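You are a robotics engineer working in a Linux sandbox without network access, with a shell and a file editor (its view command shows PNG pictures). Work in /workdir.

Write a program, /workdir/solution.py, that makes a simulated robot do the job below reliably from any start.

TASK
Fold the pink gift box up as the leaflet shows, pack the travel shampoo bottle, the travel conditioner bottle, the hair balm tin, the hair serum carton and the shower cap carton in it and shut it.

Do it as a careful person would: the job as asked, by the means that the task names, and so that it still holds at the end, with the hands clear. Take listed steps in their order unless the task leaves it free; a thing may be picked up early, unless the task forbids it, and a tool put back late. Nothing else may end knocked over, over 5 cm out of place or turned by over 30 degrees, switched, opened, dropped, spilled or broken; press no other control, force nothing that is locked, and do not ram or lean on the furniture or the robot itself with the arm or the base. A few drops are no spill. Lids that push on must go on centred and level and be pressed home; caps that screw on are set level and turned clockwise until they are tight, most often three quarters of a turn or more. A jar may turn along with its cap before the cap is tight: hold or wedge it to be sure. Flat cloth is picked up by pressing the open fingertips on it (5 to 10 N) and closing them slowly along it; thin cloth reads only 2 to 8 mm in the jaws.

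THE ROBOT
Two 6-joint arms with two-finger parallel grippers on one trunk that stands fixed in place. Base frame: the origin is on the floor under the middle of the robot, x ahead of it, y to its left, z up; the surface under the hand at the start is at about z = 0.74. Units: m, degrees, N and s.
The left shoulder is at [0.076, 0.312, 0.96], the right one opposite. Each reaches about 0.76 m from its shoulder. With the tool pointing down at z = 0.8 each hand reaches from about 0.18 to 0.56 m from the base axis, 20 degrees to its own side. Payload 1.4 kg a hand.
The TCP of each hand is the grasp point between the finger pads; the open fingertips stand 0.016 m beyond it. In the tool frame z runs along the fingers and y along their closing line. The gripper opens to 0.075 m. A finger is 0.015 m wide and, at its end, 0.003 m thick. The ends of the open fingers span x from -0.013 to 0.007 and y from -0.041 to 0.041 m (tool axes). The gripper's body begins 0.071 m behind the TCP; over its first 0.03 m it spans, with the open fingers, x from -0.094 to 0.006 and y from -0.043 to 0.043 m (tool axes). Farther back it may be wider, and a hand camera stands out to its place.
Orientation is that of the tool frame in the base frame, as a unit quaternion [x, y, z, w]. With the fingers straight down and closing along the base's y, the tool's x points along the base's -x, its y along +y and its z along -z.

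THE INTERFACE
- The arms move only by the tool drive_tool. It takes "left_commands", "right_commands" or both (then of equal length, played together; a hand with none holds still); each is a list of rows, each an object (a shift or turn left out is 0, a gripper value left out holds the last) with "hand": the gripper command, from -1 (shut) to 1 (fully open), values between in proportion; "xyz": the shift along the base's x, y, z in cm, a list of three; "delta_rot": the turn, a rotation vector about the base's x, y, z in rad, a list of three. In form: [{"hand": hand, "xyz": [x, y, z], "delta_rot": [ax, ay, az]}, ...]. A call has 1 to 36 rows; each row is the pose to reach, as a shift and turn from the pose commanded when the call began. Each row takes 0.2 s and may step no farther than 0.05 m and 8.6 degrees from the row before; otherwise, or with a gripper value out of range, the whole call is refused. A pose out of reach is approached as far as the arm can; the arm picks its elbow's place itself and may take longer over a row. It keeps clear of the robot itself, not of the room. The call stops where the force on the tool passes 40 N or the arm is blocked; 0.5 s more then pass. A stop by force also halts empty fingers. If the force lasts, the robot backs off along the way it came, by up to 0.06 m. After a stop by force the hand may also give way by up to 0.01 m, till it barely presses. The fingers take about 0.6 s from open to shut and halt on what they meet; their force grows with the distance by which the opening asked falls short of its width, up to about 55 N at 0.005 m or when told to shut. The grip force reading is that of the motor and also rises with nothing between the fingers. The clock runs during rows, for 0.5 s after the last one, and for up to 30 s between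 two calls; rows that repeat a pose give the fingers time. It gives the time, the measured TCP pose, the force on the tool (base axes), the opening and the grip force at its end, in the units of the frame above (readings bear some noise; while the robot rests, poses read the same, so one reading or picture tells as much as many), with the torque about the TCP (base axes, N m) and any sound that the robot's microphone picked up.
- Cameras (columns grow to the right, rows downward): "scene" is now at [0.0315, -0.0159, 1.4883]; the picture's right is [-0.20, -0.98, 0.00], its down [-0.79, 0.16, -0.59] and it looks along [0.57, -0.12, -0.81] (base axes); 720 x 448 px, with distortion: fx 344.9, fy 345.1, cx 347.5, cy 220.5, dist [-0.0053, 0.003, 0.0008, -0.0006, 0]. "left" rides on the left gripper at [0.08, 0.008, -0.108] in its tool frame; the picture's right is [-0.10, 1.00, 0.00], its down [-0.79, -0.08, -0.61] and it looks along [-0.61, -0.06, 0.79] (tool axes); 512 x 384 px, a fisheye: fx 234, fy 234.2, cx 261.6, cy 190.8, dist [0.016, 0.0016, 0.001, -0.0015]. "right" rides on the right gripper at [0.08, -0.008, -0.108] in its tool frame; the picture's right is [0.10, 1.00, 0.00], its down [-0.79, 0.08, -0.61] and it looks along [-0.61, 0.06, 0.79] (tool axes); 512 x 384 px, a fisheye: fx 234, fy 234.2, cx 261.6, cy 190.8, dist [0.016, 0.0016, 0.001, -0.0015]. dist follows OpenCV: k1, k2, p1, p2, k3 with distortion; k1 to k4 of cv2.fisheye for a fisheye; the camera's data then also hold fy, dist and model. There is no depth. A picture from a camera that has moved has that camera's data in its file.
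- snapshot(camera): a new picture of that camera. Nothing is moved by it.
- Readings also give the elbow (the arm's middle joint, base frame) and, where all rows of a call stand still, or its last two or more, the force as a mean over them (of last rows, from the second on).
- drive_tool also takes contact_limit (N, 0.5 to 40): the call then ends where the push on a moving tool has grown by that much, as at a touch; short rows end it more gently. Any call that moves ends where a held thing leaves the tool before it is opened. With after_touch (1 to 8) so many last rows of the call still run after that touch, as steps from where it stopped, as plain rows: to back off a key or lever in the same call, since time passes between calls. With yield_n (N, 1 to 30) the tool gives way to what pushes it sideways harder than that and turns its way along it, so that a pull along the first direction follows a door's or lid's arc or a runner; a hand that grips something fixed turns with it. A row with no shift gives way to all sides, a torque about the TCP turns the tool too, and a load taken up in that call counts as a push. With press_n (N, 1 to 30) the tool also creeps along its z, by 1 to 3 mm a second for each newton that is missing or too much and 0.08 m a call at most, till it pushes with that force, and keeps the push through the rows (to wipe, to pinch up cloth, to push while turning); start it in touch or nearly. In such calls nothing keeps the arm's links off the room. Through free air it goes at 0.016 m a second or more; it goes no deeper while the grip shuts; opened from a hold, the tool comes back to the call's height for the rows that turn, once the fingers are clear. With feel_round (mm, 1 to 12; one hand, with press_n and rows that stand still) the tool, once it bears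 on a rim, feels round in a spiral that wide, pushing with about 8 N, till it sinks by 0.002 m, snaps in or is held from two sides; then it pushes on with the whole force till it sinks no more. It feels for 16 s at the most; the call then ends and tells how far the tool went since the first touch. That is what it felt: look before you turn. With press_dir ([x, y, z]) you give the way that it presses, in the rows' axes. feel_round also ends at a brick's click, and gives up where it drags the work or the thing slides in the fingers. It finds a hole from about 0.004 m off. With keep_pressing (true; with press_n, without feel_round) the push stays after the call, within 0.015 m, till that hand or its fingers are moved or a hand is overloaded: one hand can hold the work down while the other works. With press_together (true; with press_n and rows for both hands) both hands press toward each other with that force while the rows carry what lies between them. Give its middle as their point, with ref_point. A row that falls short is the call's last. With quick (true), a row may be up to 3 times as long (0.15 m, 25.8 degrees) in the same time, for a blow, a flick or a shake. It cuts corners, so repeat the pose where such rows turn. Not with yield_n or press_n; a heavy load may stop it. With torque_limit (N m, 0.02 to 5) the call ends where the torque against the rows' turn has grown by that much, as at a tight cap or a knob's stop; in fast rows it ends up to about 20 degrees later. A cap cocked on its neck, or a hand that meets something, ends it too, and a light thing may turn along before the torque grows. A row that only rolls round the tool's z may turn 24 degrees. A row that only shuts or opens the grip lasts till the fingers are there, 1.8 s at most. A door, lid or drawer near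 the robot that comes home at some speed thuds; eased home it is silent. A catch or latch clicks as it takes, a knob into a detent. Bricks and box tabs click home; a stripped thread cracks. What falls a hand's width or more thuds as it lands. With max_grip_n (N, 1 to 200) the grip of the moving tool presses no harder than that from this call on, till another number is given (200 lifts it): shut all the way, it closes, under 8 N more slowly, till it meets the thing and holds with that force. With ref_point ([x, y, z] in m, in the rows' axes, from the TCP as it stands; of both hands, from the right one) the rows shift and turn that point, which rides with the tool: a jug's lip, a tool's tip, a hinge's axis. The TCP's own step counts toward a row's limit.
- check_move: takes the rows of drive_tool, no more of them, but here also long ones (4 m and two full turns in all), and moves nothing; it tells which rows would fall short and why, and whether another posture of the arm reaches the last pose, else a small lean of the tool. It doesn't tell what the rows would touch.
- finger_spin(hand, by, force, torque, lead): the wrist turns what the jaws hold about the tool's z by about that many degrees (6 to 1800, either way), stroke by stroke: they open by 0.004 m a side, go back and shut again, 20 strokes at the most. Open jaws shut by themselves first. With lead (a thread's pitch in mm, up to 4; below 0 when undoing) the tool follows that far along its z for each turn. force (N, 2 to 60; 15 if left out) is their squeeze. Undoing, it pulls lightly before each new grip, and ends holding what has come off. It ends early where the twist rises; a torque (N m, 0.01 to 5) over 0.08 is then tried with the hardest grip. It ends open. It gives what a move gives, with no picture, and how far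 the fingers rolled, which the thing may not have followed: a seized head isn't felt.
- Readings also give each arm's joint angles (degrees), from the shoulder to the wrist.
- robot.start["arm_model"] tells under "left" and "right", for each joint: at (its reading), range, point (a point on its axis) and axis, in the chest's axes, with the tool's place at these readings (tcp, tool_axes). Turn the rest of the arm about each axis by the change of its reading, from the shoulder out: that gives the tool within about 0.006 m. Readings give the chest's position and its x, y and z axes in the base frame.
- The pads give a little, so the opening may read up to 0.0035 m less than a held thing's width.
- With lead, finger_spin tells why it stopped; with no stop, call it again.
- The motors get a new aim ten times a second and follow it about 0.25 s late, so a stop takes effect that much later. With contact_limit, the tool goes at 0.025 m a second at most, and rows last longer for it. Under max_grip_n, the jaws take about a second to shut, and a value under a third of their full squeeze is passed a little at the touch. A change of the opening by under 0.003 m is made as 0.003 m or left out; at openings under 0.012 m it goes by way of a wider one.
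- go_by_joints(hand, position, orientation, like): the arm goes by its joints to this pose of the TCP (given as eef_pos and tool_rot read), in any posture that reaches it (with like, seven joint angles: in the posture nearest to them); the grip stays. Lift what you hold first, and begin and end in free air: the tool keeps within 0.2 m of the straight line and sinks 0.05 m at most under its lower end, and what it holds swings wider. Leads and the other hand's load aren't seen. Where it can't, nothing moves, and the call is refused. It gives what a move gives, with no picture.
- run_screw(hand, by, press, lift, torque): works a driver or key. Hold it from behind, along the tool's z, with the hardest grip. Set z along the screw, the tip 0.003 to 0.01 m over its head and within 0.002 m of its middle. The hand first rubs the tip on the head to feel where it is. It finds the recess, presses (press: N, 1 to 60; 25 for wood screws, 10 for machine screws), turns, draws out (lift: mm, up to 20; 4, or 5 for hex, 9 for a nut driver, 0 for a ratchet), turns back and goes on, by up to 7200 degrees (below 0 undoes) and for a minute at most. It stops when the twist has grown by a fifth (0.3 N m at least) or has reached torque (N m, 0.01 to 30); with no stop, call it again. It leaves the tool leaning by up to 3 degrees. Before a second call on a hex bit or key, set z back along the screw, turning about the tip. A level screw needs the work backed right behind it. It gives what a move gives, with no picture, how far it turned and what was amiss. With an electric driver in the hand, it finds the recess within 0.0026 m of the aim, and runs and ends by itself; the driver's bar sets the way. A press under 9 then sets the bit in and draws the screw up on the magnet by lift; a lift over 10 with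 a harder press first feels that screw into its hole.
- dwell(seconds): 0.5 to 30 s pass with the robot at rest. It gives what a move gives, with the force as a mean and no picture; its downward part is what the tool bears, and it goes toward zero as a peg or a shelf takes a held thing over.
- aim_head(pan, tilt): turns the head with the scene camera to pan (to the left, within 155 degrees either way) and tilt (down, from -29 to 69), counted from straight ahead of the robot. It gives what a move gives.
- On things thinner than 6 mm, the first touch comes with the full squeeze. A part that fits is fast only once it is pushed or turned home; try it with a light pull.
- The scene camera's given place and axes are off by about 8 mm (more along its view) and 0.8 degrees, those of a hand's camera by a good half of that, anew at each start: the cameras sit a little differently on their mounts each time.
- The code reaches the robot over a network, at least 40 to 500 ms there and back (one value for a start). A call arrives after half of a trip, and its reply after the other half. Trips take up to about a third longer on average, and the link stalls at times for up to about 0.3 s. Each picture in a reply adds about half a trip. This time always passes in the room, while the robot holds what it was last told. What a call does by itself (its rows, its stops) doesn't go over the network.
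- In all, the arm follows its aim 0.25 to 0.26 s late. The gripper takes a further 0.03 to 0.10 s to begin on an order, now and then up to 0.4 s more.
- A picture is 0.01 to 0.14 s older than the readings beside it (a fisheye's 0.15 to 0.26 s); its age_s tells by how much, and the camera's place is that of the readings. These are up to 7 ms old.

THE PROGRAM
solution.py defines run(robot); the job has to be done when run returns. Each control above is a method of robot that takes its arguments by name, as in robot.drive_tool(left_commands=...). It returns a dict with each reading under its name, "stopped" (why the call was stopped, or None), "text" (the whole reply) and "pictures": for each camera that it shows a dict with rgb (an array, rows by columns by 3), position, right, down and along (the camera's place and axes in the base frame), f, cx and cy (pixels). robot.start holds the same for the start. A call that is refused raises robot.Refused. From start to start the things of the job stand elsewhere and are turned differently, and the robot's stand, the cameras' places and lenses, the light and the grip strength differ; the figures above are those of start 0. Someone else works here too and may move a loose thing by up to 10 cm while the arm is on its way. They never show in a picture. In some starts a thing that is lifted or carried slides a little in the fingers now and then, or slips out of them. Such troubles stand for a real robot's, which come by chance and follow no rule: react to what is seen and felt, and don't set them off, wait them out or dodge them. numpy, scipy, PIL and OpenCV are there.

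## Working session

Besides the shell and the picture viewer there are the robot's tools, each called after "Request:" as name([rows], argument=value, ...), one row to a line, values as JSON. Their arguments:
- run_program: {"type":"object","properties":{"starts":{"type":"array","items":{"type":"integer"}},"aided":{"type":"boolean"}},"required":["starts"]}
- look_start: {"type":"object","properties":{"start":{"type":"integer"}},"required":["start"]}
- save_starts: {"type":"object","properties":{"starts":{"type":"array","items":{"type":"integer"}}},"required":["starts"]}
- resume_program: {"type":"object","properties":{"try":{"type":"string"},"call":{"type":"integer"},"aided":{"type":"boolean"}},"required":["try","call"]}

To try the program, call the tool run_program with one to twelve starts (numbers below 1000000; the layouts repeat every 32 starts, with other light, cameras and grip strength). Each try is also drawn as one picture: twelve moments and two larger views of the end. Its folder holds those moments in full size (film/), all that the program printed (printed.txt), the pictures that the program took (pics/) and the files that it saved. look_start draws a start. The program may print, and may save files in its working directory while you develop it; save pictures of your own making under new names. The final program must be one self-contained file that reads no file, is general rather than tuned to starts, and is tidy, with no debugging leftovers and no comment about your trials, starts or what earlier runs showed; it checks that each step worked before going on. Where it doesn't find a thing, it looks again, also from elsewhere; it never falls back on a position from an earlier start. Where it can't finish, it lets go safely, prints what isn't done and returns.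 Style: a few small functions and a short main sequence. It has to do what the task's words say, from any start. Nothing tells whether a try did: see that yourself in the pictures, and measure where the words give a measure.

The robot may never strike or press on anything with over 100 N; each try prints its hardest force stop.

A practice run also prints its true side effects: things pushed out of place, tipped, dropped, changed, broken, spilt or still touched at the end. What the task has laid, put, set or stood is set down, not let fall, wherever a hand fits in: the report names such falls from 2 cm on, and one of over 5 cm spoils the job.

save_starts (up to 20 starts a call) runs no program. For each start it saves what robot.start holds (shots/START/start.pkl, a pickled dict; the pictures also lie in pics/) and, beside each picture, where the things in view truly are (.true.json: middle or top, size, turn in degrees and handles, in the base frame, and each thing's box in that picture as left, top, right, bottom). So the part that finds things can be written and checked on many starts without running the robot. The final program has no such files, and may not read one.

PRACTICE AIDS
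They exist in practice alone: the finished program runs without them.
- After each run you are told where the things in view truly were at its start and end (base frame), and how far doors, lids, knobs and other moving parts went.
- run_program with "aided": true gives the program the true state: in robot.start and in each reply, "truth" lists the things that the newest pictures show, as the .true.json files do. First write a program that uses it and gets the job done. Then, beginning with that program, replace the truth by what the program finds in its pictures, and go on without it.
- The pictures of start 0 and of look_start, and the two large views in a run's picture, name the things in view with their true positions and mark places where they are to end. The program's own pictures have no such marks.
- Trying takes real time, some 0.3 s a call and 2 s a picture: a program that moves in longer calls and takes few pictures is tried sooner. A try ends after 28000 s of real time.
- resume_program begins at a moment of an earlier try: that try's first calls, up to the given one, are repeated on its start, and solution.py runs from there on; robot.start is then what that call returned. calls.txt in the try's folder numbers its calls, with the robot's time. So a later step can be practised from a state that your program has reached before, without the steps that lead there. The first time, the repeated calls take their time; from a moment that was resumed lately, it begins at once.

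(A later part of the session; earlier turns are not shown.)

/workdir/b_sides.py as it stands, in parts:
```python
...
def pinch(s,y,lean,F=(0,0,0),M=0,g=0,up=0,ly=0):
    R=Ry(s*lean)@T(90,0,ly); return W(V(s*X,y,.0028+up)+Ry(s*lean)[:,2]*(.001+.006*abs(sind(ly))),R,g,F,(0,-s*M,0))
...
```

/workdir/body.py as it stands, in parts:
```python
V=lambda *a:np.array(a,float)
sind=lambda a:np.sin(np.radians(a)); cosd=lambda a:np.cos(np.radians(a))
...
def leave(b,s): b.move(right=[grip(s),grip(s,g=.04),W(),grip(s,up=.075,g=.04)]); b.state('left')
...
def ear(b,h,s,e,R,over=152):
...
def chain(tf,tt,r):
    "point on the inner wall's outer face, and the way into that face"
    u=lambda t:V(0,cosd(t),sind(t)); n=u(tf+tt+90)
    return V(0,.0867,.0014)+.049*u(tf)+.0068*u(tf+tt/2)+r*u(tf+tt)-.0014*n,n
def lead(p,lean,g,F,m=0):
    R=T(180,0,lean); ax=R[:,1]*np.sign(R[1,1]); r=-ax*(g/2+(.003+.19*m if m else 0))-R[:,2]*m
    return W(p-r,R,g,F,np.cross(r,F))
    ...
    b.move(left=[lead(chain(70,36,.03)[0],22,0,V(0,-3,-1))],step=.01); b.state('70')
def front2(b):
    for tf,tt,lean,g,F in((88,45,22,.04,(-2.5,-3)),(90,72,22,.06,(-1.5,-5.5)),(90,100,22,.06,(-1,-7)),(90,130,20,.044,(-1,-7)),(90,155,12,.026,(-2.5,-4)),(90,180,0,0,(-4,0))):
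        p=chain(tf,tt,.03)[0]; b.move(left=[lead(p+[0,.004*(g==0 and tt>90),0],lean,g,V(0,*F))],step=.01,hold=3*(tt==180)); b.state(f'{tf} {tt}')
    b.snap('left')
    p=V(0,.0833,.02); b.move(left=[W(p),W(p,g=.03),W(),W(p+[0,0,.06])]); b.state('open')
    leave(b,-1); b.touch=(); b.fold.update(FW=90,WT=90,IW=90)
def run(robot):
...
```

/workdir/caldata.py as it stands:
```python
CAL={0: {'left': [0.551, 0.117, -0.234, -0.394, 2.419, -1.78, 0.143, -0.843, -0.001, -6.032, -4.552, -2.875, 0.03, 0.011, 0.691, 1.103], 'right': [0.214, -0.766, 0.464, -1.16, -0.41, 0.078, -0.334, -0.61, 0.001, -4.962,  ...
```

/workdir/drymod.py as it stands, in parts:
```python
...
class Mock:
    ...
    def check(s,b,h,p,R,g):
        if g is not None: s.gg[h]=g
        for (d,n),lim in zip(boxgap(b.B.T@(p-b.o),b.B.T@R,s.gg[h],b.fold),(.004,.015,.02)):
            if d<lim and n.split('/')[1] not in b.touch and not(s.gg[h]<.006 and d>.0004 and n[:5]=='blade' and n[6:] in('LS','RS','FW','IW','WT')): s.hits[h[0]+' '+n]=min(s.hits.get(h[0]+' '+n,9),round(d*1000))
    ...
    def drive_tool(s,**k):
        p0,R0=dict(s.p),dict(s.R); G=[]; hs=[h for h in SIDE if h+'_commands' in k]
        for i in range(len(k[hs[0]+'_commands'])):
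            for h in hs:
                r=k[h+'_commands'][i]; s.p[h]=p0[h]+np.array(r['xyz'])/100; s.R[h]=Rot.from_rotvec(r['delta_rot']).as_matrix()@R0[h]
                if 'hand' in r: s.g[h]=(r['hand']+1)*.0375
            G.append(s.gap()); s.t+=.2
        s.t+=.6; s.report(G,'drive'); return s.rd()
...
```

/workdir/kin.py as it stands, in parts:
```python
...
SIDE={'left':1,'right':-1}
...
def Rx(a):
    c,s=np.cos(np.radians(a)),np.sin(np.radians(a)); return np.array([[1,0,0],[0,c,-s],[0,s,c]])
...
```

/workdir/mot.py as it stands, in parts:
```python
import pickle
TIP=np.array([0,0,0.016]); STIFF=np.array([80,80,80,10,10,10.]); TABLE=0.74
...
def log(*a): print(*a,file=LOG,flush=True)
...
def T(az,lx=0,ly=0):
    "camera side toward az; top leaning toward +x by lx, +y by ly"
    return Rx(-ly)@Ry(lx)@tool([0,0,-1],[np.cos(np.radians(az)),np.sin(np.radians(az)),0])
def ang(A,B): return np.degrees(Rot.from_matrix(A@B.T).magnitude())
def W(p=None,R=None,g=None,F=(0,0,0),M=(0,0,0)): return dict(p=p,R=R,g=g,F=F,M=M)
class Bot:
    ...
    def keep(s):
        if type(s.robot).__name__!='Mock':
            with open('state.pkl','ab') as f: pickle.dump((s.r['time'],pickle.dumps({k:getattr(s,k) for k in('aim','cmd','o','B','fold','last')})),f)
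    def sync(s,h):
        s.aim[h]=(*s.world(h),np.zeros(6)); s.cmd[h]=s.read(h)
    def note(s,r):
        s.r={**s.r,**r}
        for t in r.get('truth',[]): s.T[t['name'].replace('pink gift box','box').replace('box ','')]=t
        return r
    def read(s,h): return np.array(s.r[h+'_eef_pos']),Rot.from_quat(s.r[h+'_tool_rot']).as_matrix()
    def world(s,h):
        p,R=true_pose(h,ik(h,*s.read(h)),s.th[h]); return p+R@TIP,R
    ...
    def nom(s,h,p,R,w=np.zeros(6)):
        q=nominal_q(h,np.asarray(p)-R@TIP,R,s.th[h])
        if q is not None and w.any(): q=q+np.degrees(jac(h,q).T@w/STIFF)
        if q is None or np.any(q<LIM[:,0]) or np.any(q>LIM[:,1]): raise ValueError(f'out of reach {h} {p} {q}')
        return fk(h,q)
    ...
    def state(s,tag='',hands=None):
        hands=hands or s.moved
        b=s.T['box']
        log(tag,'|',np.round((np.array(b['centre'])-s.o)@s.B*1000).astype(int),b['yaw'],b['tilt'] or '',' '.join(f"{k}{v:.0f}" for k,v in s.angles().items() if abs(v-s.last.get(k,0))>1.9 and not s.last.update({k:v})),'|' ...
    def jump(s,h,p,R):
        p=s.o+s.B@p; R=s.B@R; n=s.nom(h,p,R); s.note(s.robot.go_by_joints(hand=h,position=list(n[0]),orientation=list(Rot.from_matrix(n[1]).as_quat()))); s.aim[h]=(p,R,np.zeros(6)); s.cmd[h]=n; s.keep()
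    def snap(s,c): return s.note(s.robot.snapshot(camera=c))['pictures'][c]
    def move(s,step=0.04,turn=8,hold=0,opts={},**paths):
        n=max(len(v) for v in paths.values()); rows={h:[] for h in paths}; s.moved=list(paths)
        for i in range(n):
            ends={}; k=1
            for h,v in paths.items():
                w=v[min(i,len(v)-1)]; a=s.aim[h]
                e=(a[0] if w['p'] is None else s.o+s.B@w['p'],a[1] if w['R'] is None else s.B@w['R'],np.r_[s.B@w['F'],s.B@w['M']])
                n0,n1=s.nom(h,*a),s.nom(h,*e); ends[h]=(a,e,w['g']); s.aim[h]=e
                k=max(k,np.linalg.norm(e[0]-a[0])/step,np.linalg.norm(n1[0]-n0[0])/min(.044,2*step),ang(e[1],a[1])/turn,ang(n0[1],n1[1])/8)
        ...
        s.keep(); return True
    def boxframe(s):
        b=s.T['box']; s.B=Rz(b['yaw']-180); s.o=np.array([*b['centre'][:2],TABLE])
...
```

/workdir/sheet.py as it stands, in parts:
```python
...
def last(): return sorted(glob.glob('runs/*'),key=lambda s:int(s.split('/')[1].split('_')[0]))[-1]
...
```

View /workdir/tmp/a.png

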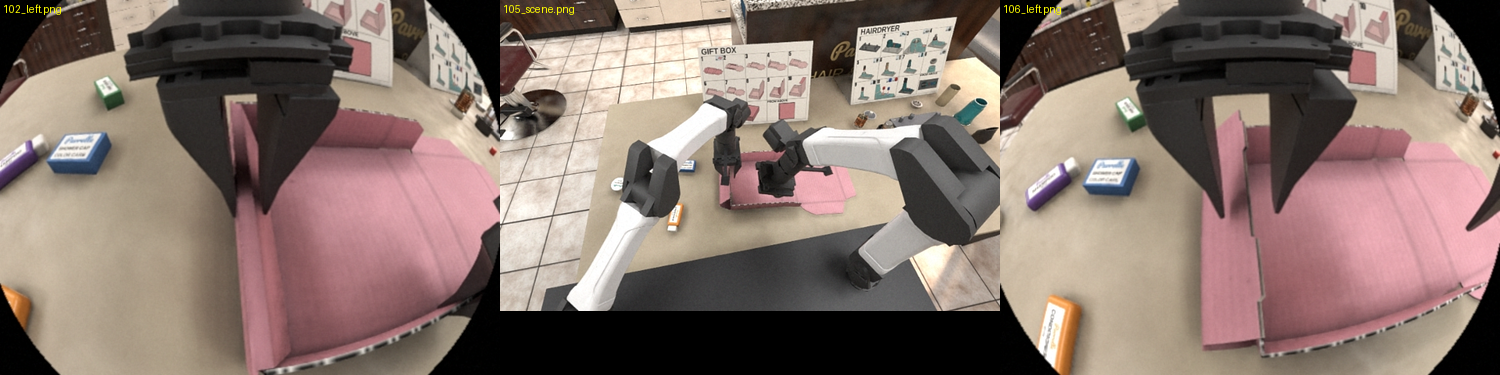

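```bash
cd /workdir && python3 - <<'E'
s=open('mot.py').read()
a=s.index("    def move("); b=s.index("    def boxframe")
s=s[:a]+'''    def rows(s,ends,step,turn):
        "commanded poses from the present aims to ends"
        k=1
        for h,e in ends.items():
            a=s.aim[h]; n0,n1=s.nom(h,*a),s.nom(h,*e)
            k=max(k,np.linalg.norm(e[0]-a[0])/step,np.linalg.norm(n1[0]-n0[0])/min(.044,2*step),ang(e[1],a[1])/turn,ang(n0[1],n1[1])/8)
        mix=lambda a,e,t:(a[0]+(e[0]-a[0])*t,Rot.from_rotvec(Rot.from_matrix(e[1]@a[1].T).as_rotvec()*t).as_matrix()@a[1],a[2]+(e[2]-a[2])*t)
        for k in range(int(np.ceil(k-1e-6)),60):
            mid={h:[mix(s.aim[h],e,t) for t in np.arange(k+1)/k] for h,e in ends.items()}; new={h:[s.nom(h,*a) for a in mid[h]] for h in ends}
            if all(np.linalg.norm(u[0]-v[0])<.046 and ang(u[1],v[1])<8.2 for h in new for u,v in zip(new[h],new[h][1:])): return [{h:(new[h][i],mid[h][i]) for h in ends} for i in range(1,k+1)]
        raise ValueError('jump in path')
    def move(s,step=0.04,turn=8,hold=0,opts={},**paths):
        s.moved=list(paths); legs=[]; last=dict(s.aim)
        for i in range(max(len(v) for v in paths.values())):
            ws={h:v[min(i,len(v)-1)] for h,v in paths.items()}
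            for h,w in ws.items(): last[h]=(last[h][0] if w['p'] is None else s.o+s.B@w['p'],last[h][1] if w['R'] is None else s.B@w['R'],np.r_[s.B@w['F'],s.B@w['M']])
            legs.append(({h:last[h] for h in paths},{h:w['g'] for h,w in ws.items()}))
        for _ in range(4):
            rows=[]
            for i,(ends,g) in enumerate(legs): rows+=[(r,g,i) for r in s.rows(ends,step,turn)]; s.aim.update(ends)
            at=s.play(rows+rows[-1:]*hold,opts)
            if at is None: s.keep(); return True
            for h in SIDE: s.sync(h)
            log('STOP',s.r['stopped'])
            if 'left the tool' not in s.r['stopped']: break
            legs=[({**last,**ends},g) for ends,g in legs[at:]]
        s.keep(); return False
    def play(s,rows,opts):
        for a in range(0,len(rows),36):
            args={}
            for h in rows[0][0]:
                p0,R0=s.cmd[h]; args[h+'_commands']=[]
                for r,g,i in rows[a:a+36]:
                    n=r[h][0]; row={'xyz':list(100*(n[0]-p0)),'delta_rot':list(Rot.from_matrix(n[1]@R0.T).as_rotvec())}
                    if g.get(h) is not None: row['hand']=float(np.clip(g[h]/0.0375-1,-1,1))
                    if type(s.robot).__name__=='Mock': s.robot.check(s,h,*r[h][1][:2],g.get(h))
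                    args[h+'_commands'].append(row)
                s.cmd[h]=n
            s.note(s.robot.drive_tool(**args,**opts))
            if 'short' in s.r['text']: raise ValueError([l for l in s.r['text'].split('\\n') if 'short' in l])
            if s.r['stopped']:
                m=re.search(r'row (\\d+)',s.r['stopped']); return rows[min(a+int(m[1])-1 if m else a+35,len(rows)-1)][2]
'''+s[b:]
s=s.replace("import pickle","import pickle,re").replace(",s.r['stopped'] or ''","").replace("if 'sound' in l or 'heard' in l","if re.search('sound|heard|click',l)")
open('mot.py','w').write(s)
s=open('body.py').read()
a=s.index("def front2"); b=s.index("    b.snap('left')\n    p=V(0,.0833")
s=s[:a]+'''def front2(b):
    for tf,tt,r,lean,g,F in((88,45,.03,22,.04,(-2.5,-3)),(90,72,.03,22,.06,(-1.5,-5.5)),(90,100,.032,22,.06,(-1,-6)),(90,130,.035,18,.044,(-1,-7)),(90,150,.037,8,.034,(-2,-8)),(90,155,.04,0,.028,(-3,-8))):
        b.move(left=[lead(chain(tf,tt,r)[0],lean,g,V(0,*F))],step=.01); b.state(f'{tf} {tt}')
    for g in(.022,.016,.01,0):
        b.move(left=[W(V(0,.0833-g/2+.004*(g>0),.014),g=g,F=(0,-3,0))],hold=1); b.state(f'g {g} {b.r["left_grasp_force"]}')
'''+s[b:]
open('body.py','w').write(s)
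E
./mk 047 69
```

```text
state at 131.2 for 131.2
```

Request:
resume_program(try="047_start0", call=69, aided=true)

```text
start 0: the program ran to its end; ended at 150 s after 19 calls; force stops 0; side effects: none; picture: runs/049_start0/film.png
truly, at the start (base frame, m): pink gift box middle [0.461, -0.174, 0.741], turned 164.0 degrees; travel shampoo bottle middle [0.52, 0.21, 0.75], turned -56.0 degrees; pink gift box inside top [0.461, -0.176, 0.743], turned 164.0 degrees; travel conditioner bottle middle [0.324, 0.156, 0.75], turned 165.0 degrees; hair balm tin middle [0.475, 0.343, 0.75], turned 72.0 degrees; hair serum carton middle [0.641, 0.108, 0.75], turned 29.0 degrees; shower cap carton middle [0.51, 0.11, 0.749], turned -103.0 degrees; pink gift box right side middle [0.35, -0.141, 0.741], turned to 0.0 degrees (shut 90.0, open 0.0); pink gift box right front ear middle [0.381, -0.034, 0.741], turned to -0.0 degrees (shut 90.0, open 0.0); pink gift box right back ear middle [0.319, -0.248, 0.741], turned to 0.0 degrees (shut 90.0, open 0.0); pink gift box front wall middle [0.492, -0.067, 0.741], turned to -0.0 degrees (shut 90.0, open 0.0); pink gift box wall top middle [0.5, -0.04, 0.741], turned to -0.0 degrees (shut 90.0, open 0.0); pink gift box inner wall middle [0.508, -0.014, 0.741], turned to 0.0 degrees (shut 90.0, open 0.0); pink gift box back wall middle [0.43, -0.281, 0.741], turned to -0.0 degrees (shut 90.0, open 0.0); pink gift box right lid wing middle [0.298, -0.356, 0.741], turned to 0.0 degrees (shut 90.0, open 0.0); pink gift box left side middle [0.573, -0.207, 0.741], turned to 0.0 degrees (shut 90.0, open 0.0)
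truly, at the end (base frame, m): pink gift box middle [0.398, -0.118, 0.741], turned 174.0 degrees; travel shampoo bottle middle [0.52, 0.21, 0.75], turned -56.0 degrees; pink gift box inside top [0.397, -0.119, 0.743], turned 174.0 degrees; travel conditioner bottle middle [0.324, 0.156, 0.75], turned 165.0 degrees; hair balm tin middle [0.475, 0.343, 0.75], turned 72.0 degrees; hair serum carton middle [0.641, 0.108, 0.75], turned 29.0 degrees; shower cap carton middle [0.51, 0.11, 0.749], turned -103.0 degrees; pink gift box wall top middle [0.407, -0.035, 0.791], turned to 75.4 degrees (shut 90.0, open 0.0); pink gift box inner wall middle [0.407, -0.039, 0.768], turned to 103.5 degrees (shut 90.0, open 0.0); pink gift box front wall middle [0.407, -0.032, 0.766], turned to 89.6 degrees (shut 90.0, open 0.0); pink gift box right back ear middle [0.292, -0.217, 0.766], turned to -4.3 degrees (shut 90.0, open 0.0); pink gift box right front ear middle [0.345, -0.028, 0.766], turned to 89.6 degrees (shut 90.0, open 0.0); pink gift box right side middle [0.307, -0.108, 0.766], turned to 90.6 degrees (shut 90.0, open 0.0); pink gift box back wall middle [0.385, -0.228, 0.742], turned to 0.1 degrees (shut 90.0, open 0.0); pink gift box left side middle [0.489, -0.128, 0.766], turned to 88.5 degrees (shut 90.0, open 0.0); pink gift box right lid wing middle [0.267, -0.325, 0.742], turned to 1.3 degrees (shut 90.0, open 0.0)
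truly, parts that move: pink gift box right side turns from 90 (shut) to 0 (open) degrees: 0 at the start, 0 to 91.4 on the way, 90.6 at the end; pink gift box right front ear turns from 90 (shut) to 0 (open) degrees: -0 at the start, -0 to 102.9 on the way, 89.6 at the end; pink gift box right back ear turns from 90 (shut) to 0 (open) degrees: 0 at the start, -4.3 to 0 on the way, -4.3 at the end; pink gift box front wall turns from 90 (shut) to 0 (open) degrees: -0 at the start, -0 to 91 on the way, 89.6 at the end; pink gift box wall top turns from 90 (shut) to 0 (open) degrees: -0 at the start, -0 to 97.8 on the way, 75.4 at the end; pink gift box inner wall turns from 90 (shut) to 0 (open) degrees: 0 at the start, 0 to 107.7 on the way, 103.5 at the end; pink gift box back wall turns from 90 (shut) to 0 (open) degrees: -0 at the start, -0 to 0.2 on the way, 0.1 at the end; pink gift box right lid wing turns from 90 (shut) to 0 (open) degrees: 0 at the start, 0 to 1.3 on the way, 1.3 at the end
```

```bash
cd /workdir && ./show -w 500 -n 3 -s=-3:; cat runs/049*/printed.txt
```

```text
88 45 | [ 0 -3 1] 174.0 RF98 FW91 WT14 IW12 | l[-1 1 5] a1 F[ 2 -3 -5] o40 
90 72 | [ 0 -3 1] 173.0 RF103 LF97 WT45 | l[ 0 -1 3] a1 F[ 1 -1 -6] o60 
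90 100 | [ 0 -3 1] 173.0 LS85 WT66 IW20 | l[ 0 -2 3] a1 F[ 1 -1 -6] o60 
90 130 | [ 0 -3 1] 173.0 LS90 RF96 LF94 WT95 | l[ 2 -4 3] a2 F[ 3 -1 -6] o44 
90 150 | [ 0 -3 1] 173.0 RF92 LF91 WT98 IW42 | l[ 2 -9 2] a2 F[ 2 -1 -5] o32 
90 155 | [ 0 -3 1] 173.0 IW59 | l[ 2 -7 -5] a1 F[ 0 -2 -4] o26 
STOP stopped in row 2 (left hand): the held thing left the tool; the commanded pose is now the measured one
g 0.022 5.1 | [ 0 -4 2] 173.0 FW89 WT86 IW78 | l[ 2 -5 -1] a1 F[ 1 -4 1] o21 
STOP stopped in row 2 (left hand): the held thing left the tool; the commanded pose is now the measured one
g 0.016 7.0 | [ 1 -4 1] 173.0 RF90 WT73 IW99 | l[ 2 -5 -1] a1 F[ 2 -5 1] o14 
STOP stopped in row 2 (left hand): the held thing left the tool; the commanded pose is now the measured one
g 0.01 5.9 | [ 1 -3 2] 174.0 IW106 | l[ 3 -5 0] a1 F[-1 -3 0] o10 
g 0 53.0 | [ 1 -3 2] 174.0 | l[ 3 -6 0] a2 F[ 0 -2 0] o9 
open | [ 1 -3 1] 174.0 WT75 IW104 | l[-1 -2 -3] a0 F[1 0 1] o30 
left | [ 6 -1 1] 174.0 | r[-4 0 -3] a1 F[-1 0 0] o40 
 | [ 6 -1 1] 174.0 | r[-4 0 -3] a1 F[-1 0 0] o40 

3 pics
```

```bash
cd /workdir && python3 - <<'E'
s=open('mot.py').read()
s=s.replace("        s.r={**s.r,**r}\n","        s.r={**s.r,**r}\n        for l in r.get('text','').split('\\n'):\n            if re.search('sound|heard|click|microph|thud',l): log('SOUND',l)\n")
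s=s.replace(""",[l for l in s.r['text'].split('\\n') if re.search('sound|heard|click',l)] or '')""",")").replace("log('STOP',s.r['stopped'])","log('STOP',s.r['stopped'][:70])")
open('mot.py','w').write(s)
s=open('body.py').read()
a=s.index("    for g in(.022,.016"); 
s=s[:a]+'''    b.move(left=[W(V(0,.0833,.016),g=0,F=(0,-3,0))],hold=3); b.state('shut')
    p=V(0,.0833,.02); b.move(left=[W(p),W(p,g=.03),W(),W(p+[0,0,.05])]); b.state('open')
    p=V(0,.081,.052); b.move(left=[W(p+[0,0,.02],T(120,0,10),0),W(p+[0,0,.006]),W(p,F=(0,0,-3))],step=.02); b.state('on')
    for f in(8,15,22): b.move(left=[W(p,F=(0,0,-f))]); b.state(f'press {f}')
    b.move(left=[W(p),W(p+[0,0,.04],T(180),.04)]); b.state('off'); b.snap('left')
    leave(b,-1); b.touch=(); b.fold.update(FW=90,WT=90,IW=90)
def run(robot):
    b=Bot(robot,CAL[0]); b.snap('scene')
    front2(b); b.snap('scene'); b.snap('left'); b.state(); log(b.r['text'])
'''
open('body.py','w').write(s)
E
./mk 047 69
```

```text
state at 131.2 for 131.2
```

Request:
resume_program(try="047_start0", call=69, aided=true)

```text
start 0: the program ran to its end; ended at 151 s after 18 calls; force stops 0; side effects: none; picture: runs/050_start0/film.png
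truly, at the start (base frame, m): pink gift box middle [0.461, -0.174, 0.741], turned 164.0 degrees; travel shampoo bottle middle [0.52, 0.21, 0.75], turned -56.0 degrees; pink gift box inside top [0.461, -0.176, 0.743], turned 164.0 degrees; travel conditioner bottle middle [0.324, 0.156, 0.75], turned 165.0 degrees; hair balm tin middle [0.475, 0.343, 0.75], turned 72.0 degrees; hair serum carton middle [0.641, 0.108, 0.75], turned 29.0 degrees; shower cap carton middle [0.51, 0.11, 0.749], turned -103.0 degrees; pink gift box right side middle [0.35, -0.141, 0.741], turned to 0.0 degrees (shut 90.0, open 0.0); pink gift box right front ear middle [0.381, -0.034, 0.741], turned to -0.0 degrees (shut 90.0, open 0.0); pink gift box right back ear middle [0.319, -0.248, 0.741], turned to 0.0 degrees (shut 90.0, open 0.0); pink gift box front wall middle [0.492, -0.067, 0.741], turned to -0.0 degrees (shut 90.0, open 0.0); pink gift box wall top middle [0.5, -0.04, 0.741], turned to -0.0 degrees (shut 90.0, open 0.0); pink gift box inner wall middle [0.508, -0.014, 0.741], turned to 0.0 degrees (shut 90.0, open 0.0); pink gift box back wall middle [0.43, -0.281, 0.741], turned to -0.0 degrees (shut 90.0, open 0.0); pink gift box right lid wing middle [0.298, -0.356, 0.741], turned to 0.0 degrees (shut 90.0, open 0.0); pink gift box left side middle [0.573, -0.207, 0.741], turned to 0.0 degrees (shut 90.0, open 0.0)
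truly, at the end (base frame, m): pink gift box middle [0.398, -0.119, 0.741], turned 173.0 degrees; travel shampoo bottle middle [0.52, 0.21, 0.75], turned -56.0 degrees; pink gift box inside top [0.398, -0.12, 0.743], turned 173.0 degrees; travel conditioner bottle middle [0.324, 0.156, 0.75], turned 165.0 degrees; hair balm tin middle [0.475, 0.343, 0.75], turned 72.0 degrees; hair serum carton middle [0.641, 0.108, 0.75], turned 29.0 degrees; shower cap carton middle [0.51, 0.11, 0.749], turned -103.0 degrees; pink gift box wall top middle [0.407, -0.036, 0.791], turned to 80.5 degrees (shut 90.0, open 0.0); pink gift box right back ear middle [0.292, -0.218, 0.766], turned to -4.3 degrees (shut 90.0, open 0.0); pink gift box inner wall middle [0.407, -0.039, 0.768], turned to 98.6 degrees (shut 90.0, open 0.0); pink gift box front wall middle [0.408, -0.032, 0.766], turned to 89.5 degrees (shut 90.0, open 0.0); pink gift box right side middle [0.307, -0.108, 0.766], turned to 91.1 degrees (shut 90.0, open 0.0); pink gift box right front ear middle [0.346, -0.029, 0.765], turned to 89.6 degrees (shut 90.0, open 0.0); pink gift box back wall middle [0.385, -0.229, 0.742], turned to 0.0 degrees (shut 90.0, open 0.0); pink gift box left side middle [0.489, -0.129, 0.766], turned to 88.7 degrees (shut 90.0, open 0.0); pink gift box right lid wing middle [0.267, -0.325, 0.742], turned to 1.3 degrees (shut 90.0, open 0.0)
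truly, parts that move: pink gift box right side turns from 90 (shut) to 0 (open) degrees: 0 at the start, 0 to 91.3 on the way, 91.1 at the end; pink gift box right front ear turns from 90 (shut) to 0 (open) degrees: -0 at the start, -0 to 104.5 on the way, 89.6 at the end; pink gift box right back ear turns from 90 (shut) to 0 (open) degrees: 0 at the start, -4.3 to 0 on the way, -4.3 at the end; pink gift box front wall turns from 90 (shut) to 0 (open) degrees: -0 at the start, -0 to 91.1 on the way, 89.5 at the end; pink gift box wall top turns from 90 (shut) to 0 (open) degrees: -0 at the start, -0 to 97.5 on the way, 80.5 at the end; pink gift box inner wall turns from 90 (shut) to 0 (open) degrees: 0 at the start, 0 to 108.3 on the way, 98.6 at the end; pink gift box back wall turns from 90 (shut) to 0 (open) degrees: -0 at the start, -0 to 0.2 on the way, 0 at the end; pink gift box right lid wing turns from 90 (shut) to 0 (open) degrees: 0 at the start, 0 to 1.3 on the way, 1.3 at the end
```

```bash
cd /workdir && ./show -w 500 -n 3 -s=-3: | cut -c1-250; cat runs/050*/printed.txt
```

```text
88 45 | [ 0 -3 1] 174.0 RF98 FW91 WT14 IW12 | l[-1 2 4] a0 F[ 1 -3 -4] o40
90 72 | [ 0 -4 1] 173.0 RF104 LF98 WT45 IW14 | l[ 0 -2 3] a1 F[ 2 -2 -6] o60
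90 100 | [ 0 -4 1] 173.0 LS85 WT65 IW20 | l[ 0 -2 4] a1 F[ 0 -1 -6] o60
90 130 | [ 0 -3 1] 173.0 LS90 RF95 LF94 WT95 | l[ 1 -7 3] a2 F[ 0 1 -4] o44
90 150 | [ 0 -3 1] 173.0 RF91 LF91 WT97 IW42 | l[ 1 -9 0] a2 F[ 2 -3 -6] o35
90 155 | [ 0 -3 1] 173.0 IW58 | l[ 1 -7 -4] a1 F[ 3 -3 -5] o26
shut | [ 0 -4 2] 173.0 WT72 IW108 | l[ 1 -7 1] a2 F[-2 -1 1] o9
open | [ 0 -3 1] 174.0 WT76 IW103 | l[-2 -2 -1] a0 F[ 3 -1 0] o30
on | [ 0 -3 1] 174.0 WT80 IW99 | l[0 0 1] a0 F[-3 2 -3] o0
SOUND heard: click, click
press 8 | [ 0 -3 1] 174.0 | l[ 0 -1 -1] a0 F[-1 0 -7] o0
press 15 | [ 0 -3 1] 174.0 | l[ 0 1 -2] a0 F[ 1 -1 -12] o0
press 22 | [ 0 -3 1] 174.0 | l[ 1 1 -3] a0 F[ 2 0 -20] o0
off | [ 0 -3 1] 174.0 | l[-1 -4 4] a1 F[ 4 -2 0] o40
left | [ 6 -2 1] 173.0 | r[-2 0 2] a1 F[-1 -1 1] o40
 | [ 6 -2 1] 173.0 | r[-2 0 2] a1 F[-1 -1 1] o40
taken

3 pics
```

```bash
cd /workdir
python3 - <<'E'
s=open('body.py').read()
s=s.replace("T(120,0,10),0)","T(120,0,-2),0)").replace("for f in(8,15,22): b.move(left=[W(p,F=(0,0,-f))]); b.state(f'press {f}')","b.move(left=[W(p,F=(0,0,-16))]); b.state('pressed')").replace("b.state('off'); b.snap('left')","b.state('off')")
a=s.index("def run(robot)")
s=s[:a]+'''def handle(F=(0,0,0),up=0,g=0,pitch=0):
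    "left jaws on the front wall"
    Q=Rx(-pitch); c=V(0,.0881,0); return W(c+Q@(V(-.03,.0833,.018+up)-c),Q@T(180),g,F)
def take_front(b):
    b.touch=('FW','WT','IW','LF','RF')
    b.move(left=[handle(up=.06,g=.04),handle(g=.04),handle(),W(),W(),handle((0,0,-12))],step=.03); b.state('front held'); b.touch=()
def back_ears(b):
    ear(b,'right',-1,-1,T(125,5,0)); b.move(right=[W(V(0,-.12,.1),T(115,0,-10))]); ear(b,'right',1,-1,T(110,0,-10))
def lidpt(tb,tl,r):
    u=lambda t:V(0,-cosd(t),sind(t)); n=u(tb+tl+90)
    return V(0,-.0866,.0014)+.049*u(tb)+r*u(tb+tl)-.0014*n,n,u(tb+tl)
def shove(tb,tl,lean,f=0,along=0,m=0,r=.167,gap=0,x=-.02):
    "closed fingers behind the lid"
    p,n,u=lidpt(tb,tl,r); R=T(180,0,lean); ax=R[:,1]*np.sign(R[1,1]); F=n*f-u*along; d=ax*(.003+.22*m)-R[:,2]*m
    return W(p+[x,0,0]-n*gap-d,R,0,F,np.cross(d,F))
def raise_lid(b,m=.035):
    b.touch=('FL','LID')
    b.move(left=[handle(),handle(pitch=12,up=.002)],right=[W(V(0,-.2,.12),T(180,0,-30)),W(V(-.02,-.36,.1),T(180,0,-35)),W(V(-.02,-.36,.012))]); b.state('pitched')
    edge=lambda tb,tl,*a:shove(tb,tl,-35,*a,m=m,r=.2024)
    b.move(right=[edge(7,4,0,1.5),edge(7,4,0,2.5)],step=.012); b.state('push')
    b.move(left=[handle(),handle((0,-1,-12))],right=[edge(7,4,.5,2.5)]); b.state('level')
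    b.move(right=[edge(25,15,.7,2),edge(42,28,.8,1.5)],step=.025); b.state('edge')
    b.move(right=[shove(60,43,-25,1,.5),shove(75,56,-15,1)],step=.025); b.state('face')
    b.move(right=[shove(90,68,-5,1.2),shove(90,76,0,1.3)],step=.025,hold=15); b.state('over')
    b.move(right=[shove(88,66,-5),shove(75,56,-15),shove(60,45,-20),shove(45,33,-20),shove(42,30,-20,r=.23)]); b.state('upright'); b.touch=(); b.fold.update(BW=50,LID=40)
def run(robot):
    b=Bot(robot,CAL[0]); b.snap('scene'); b.fold.update(LS=90,RS=90,LF=90,RF=90,FW=90,WT=90,IW=90); b.boxframe()
    b.move(left=[W(V(0,.083,.09),T(180))],right=[W(V(-.09,-.1,.1),T(200,0,-10)),W(V(-.09,-.1,.1),T(125,5,0))])
    take_front(b); back_ears(b); b.snap('scene'); raise_lid(b); b.snap('scene'); b.snap('left'); b.state()
'''
open('body.py','w').write(s); open('b_front.py','w').write(s)
E
tail -n 5 runs/050_start0/calls.txt; ./mk 050 85 && ./dry .398 -.119 -7
```

```text
83 148.5 s drive_tool
84 148.5 s snapshot
85 150.4 s drive_tool
86 150.5 s snapshot
87 150.6 s snapshot
state at 150.4 for 150.4
ValueError('out of reach left [ 0.4081 -0.0366  0.83  ] None') [300, 295, 142, 127, 111]
time 0 calls 0
```

```bash
cd /workdir && ls
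```

```text
__pycache__
b_front.py
b_sides.py
body.py
bound.pkl
boxm.py
cal0.py
caldata.py
calib.py
calib2.py
cam.py
chk.pkl
dry
drymod.py
fing.py
fing2.py
kin.py
log.txt
mk
mot.py
opt.py
parts.py
pics
reach.py
runs
search.py
sheet.py
shots
show
solution.py
start0
tab.py
tmp
```

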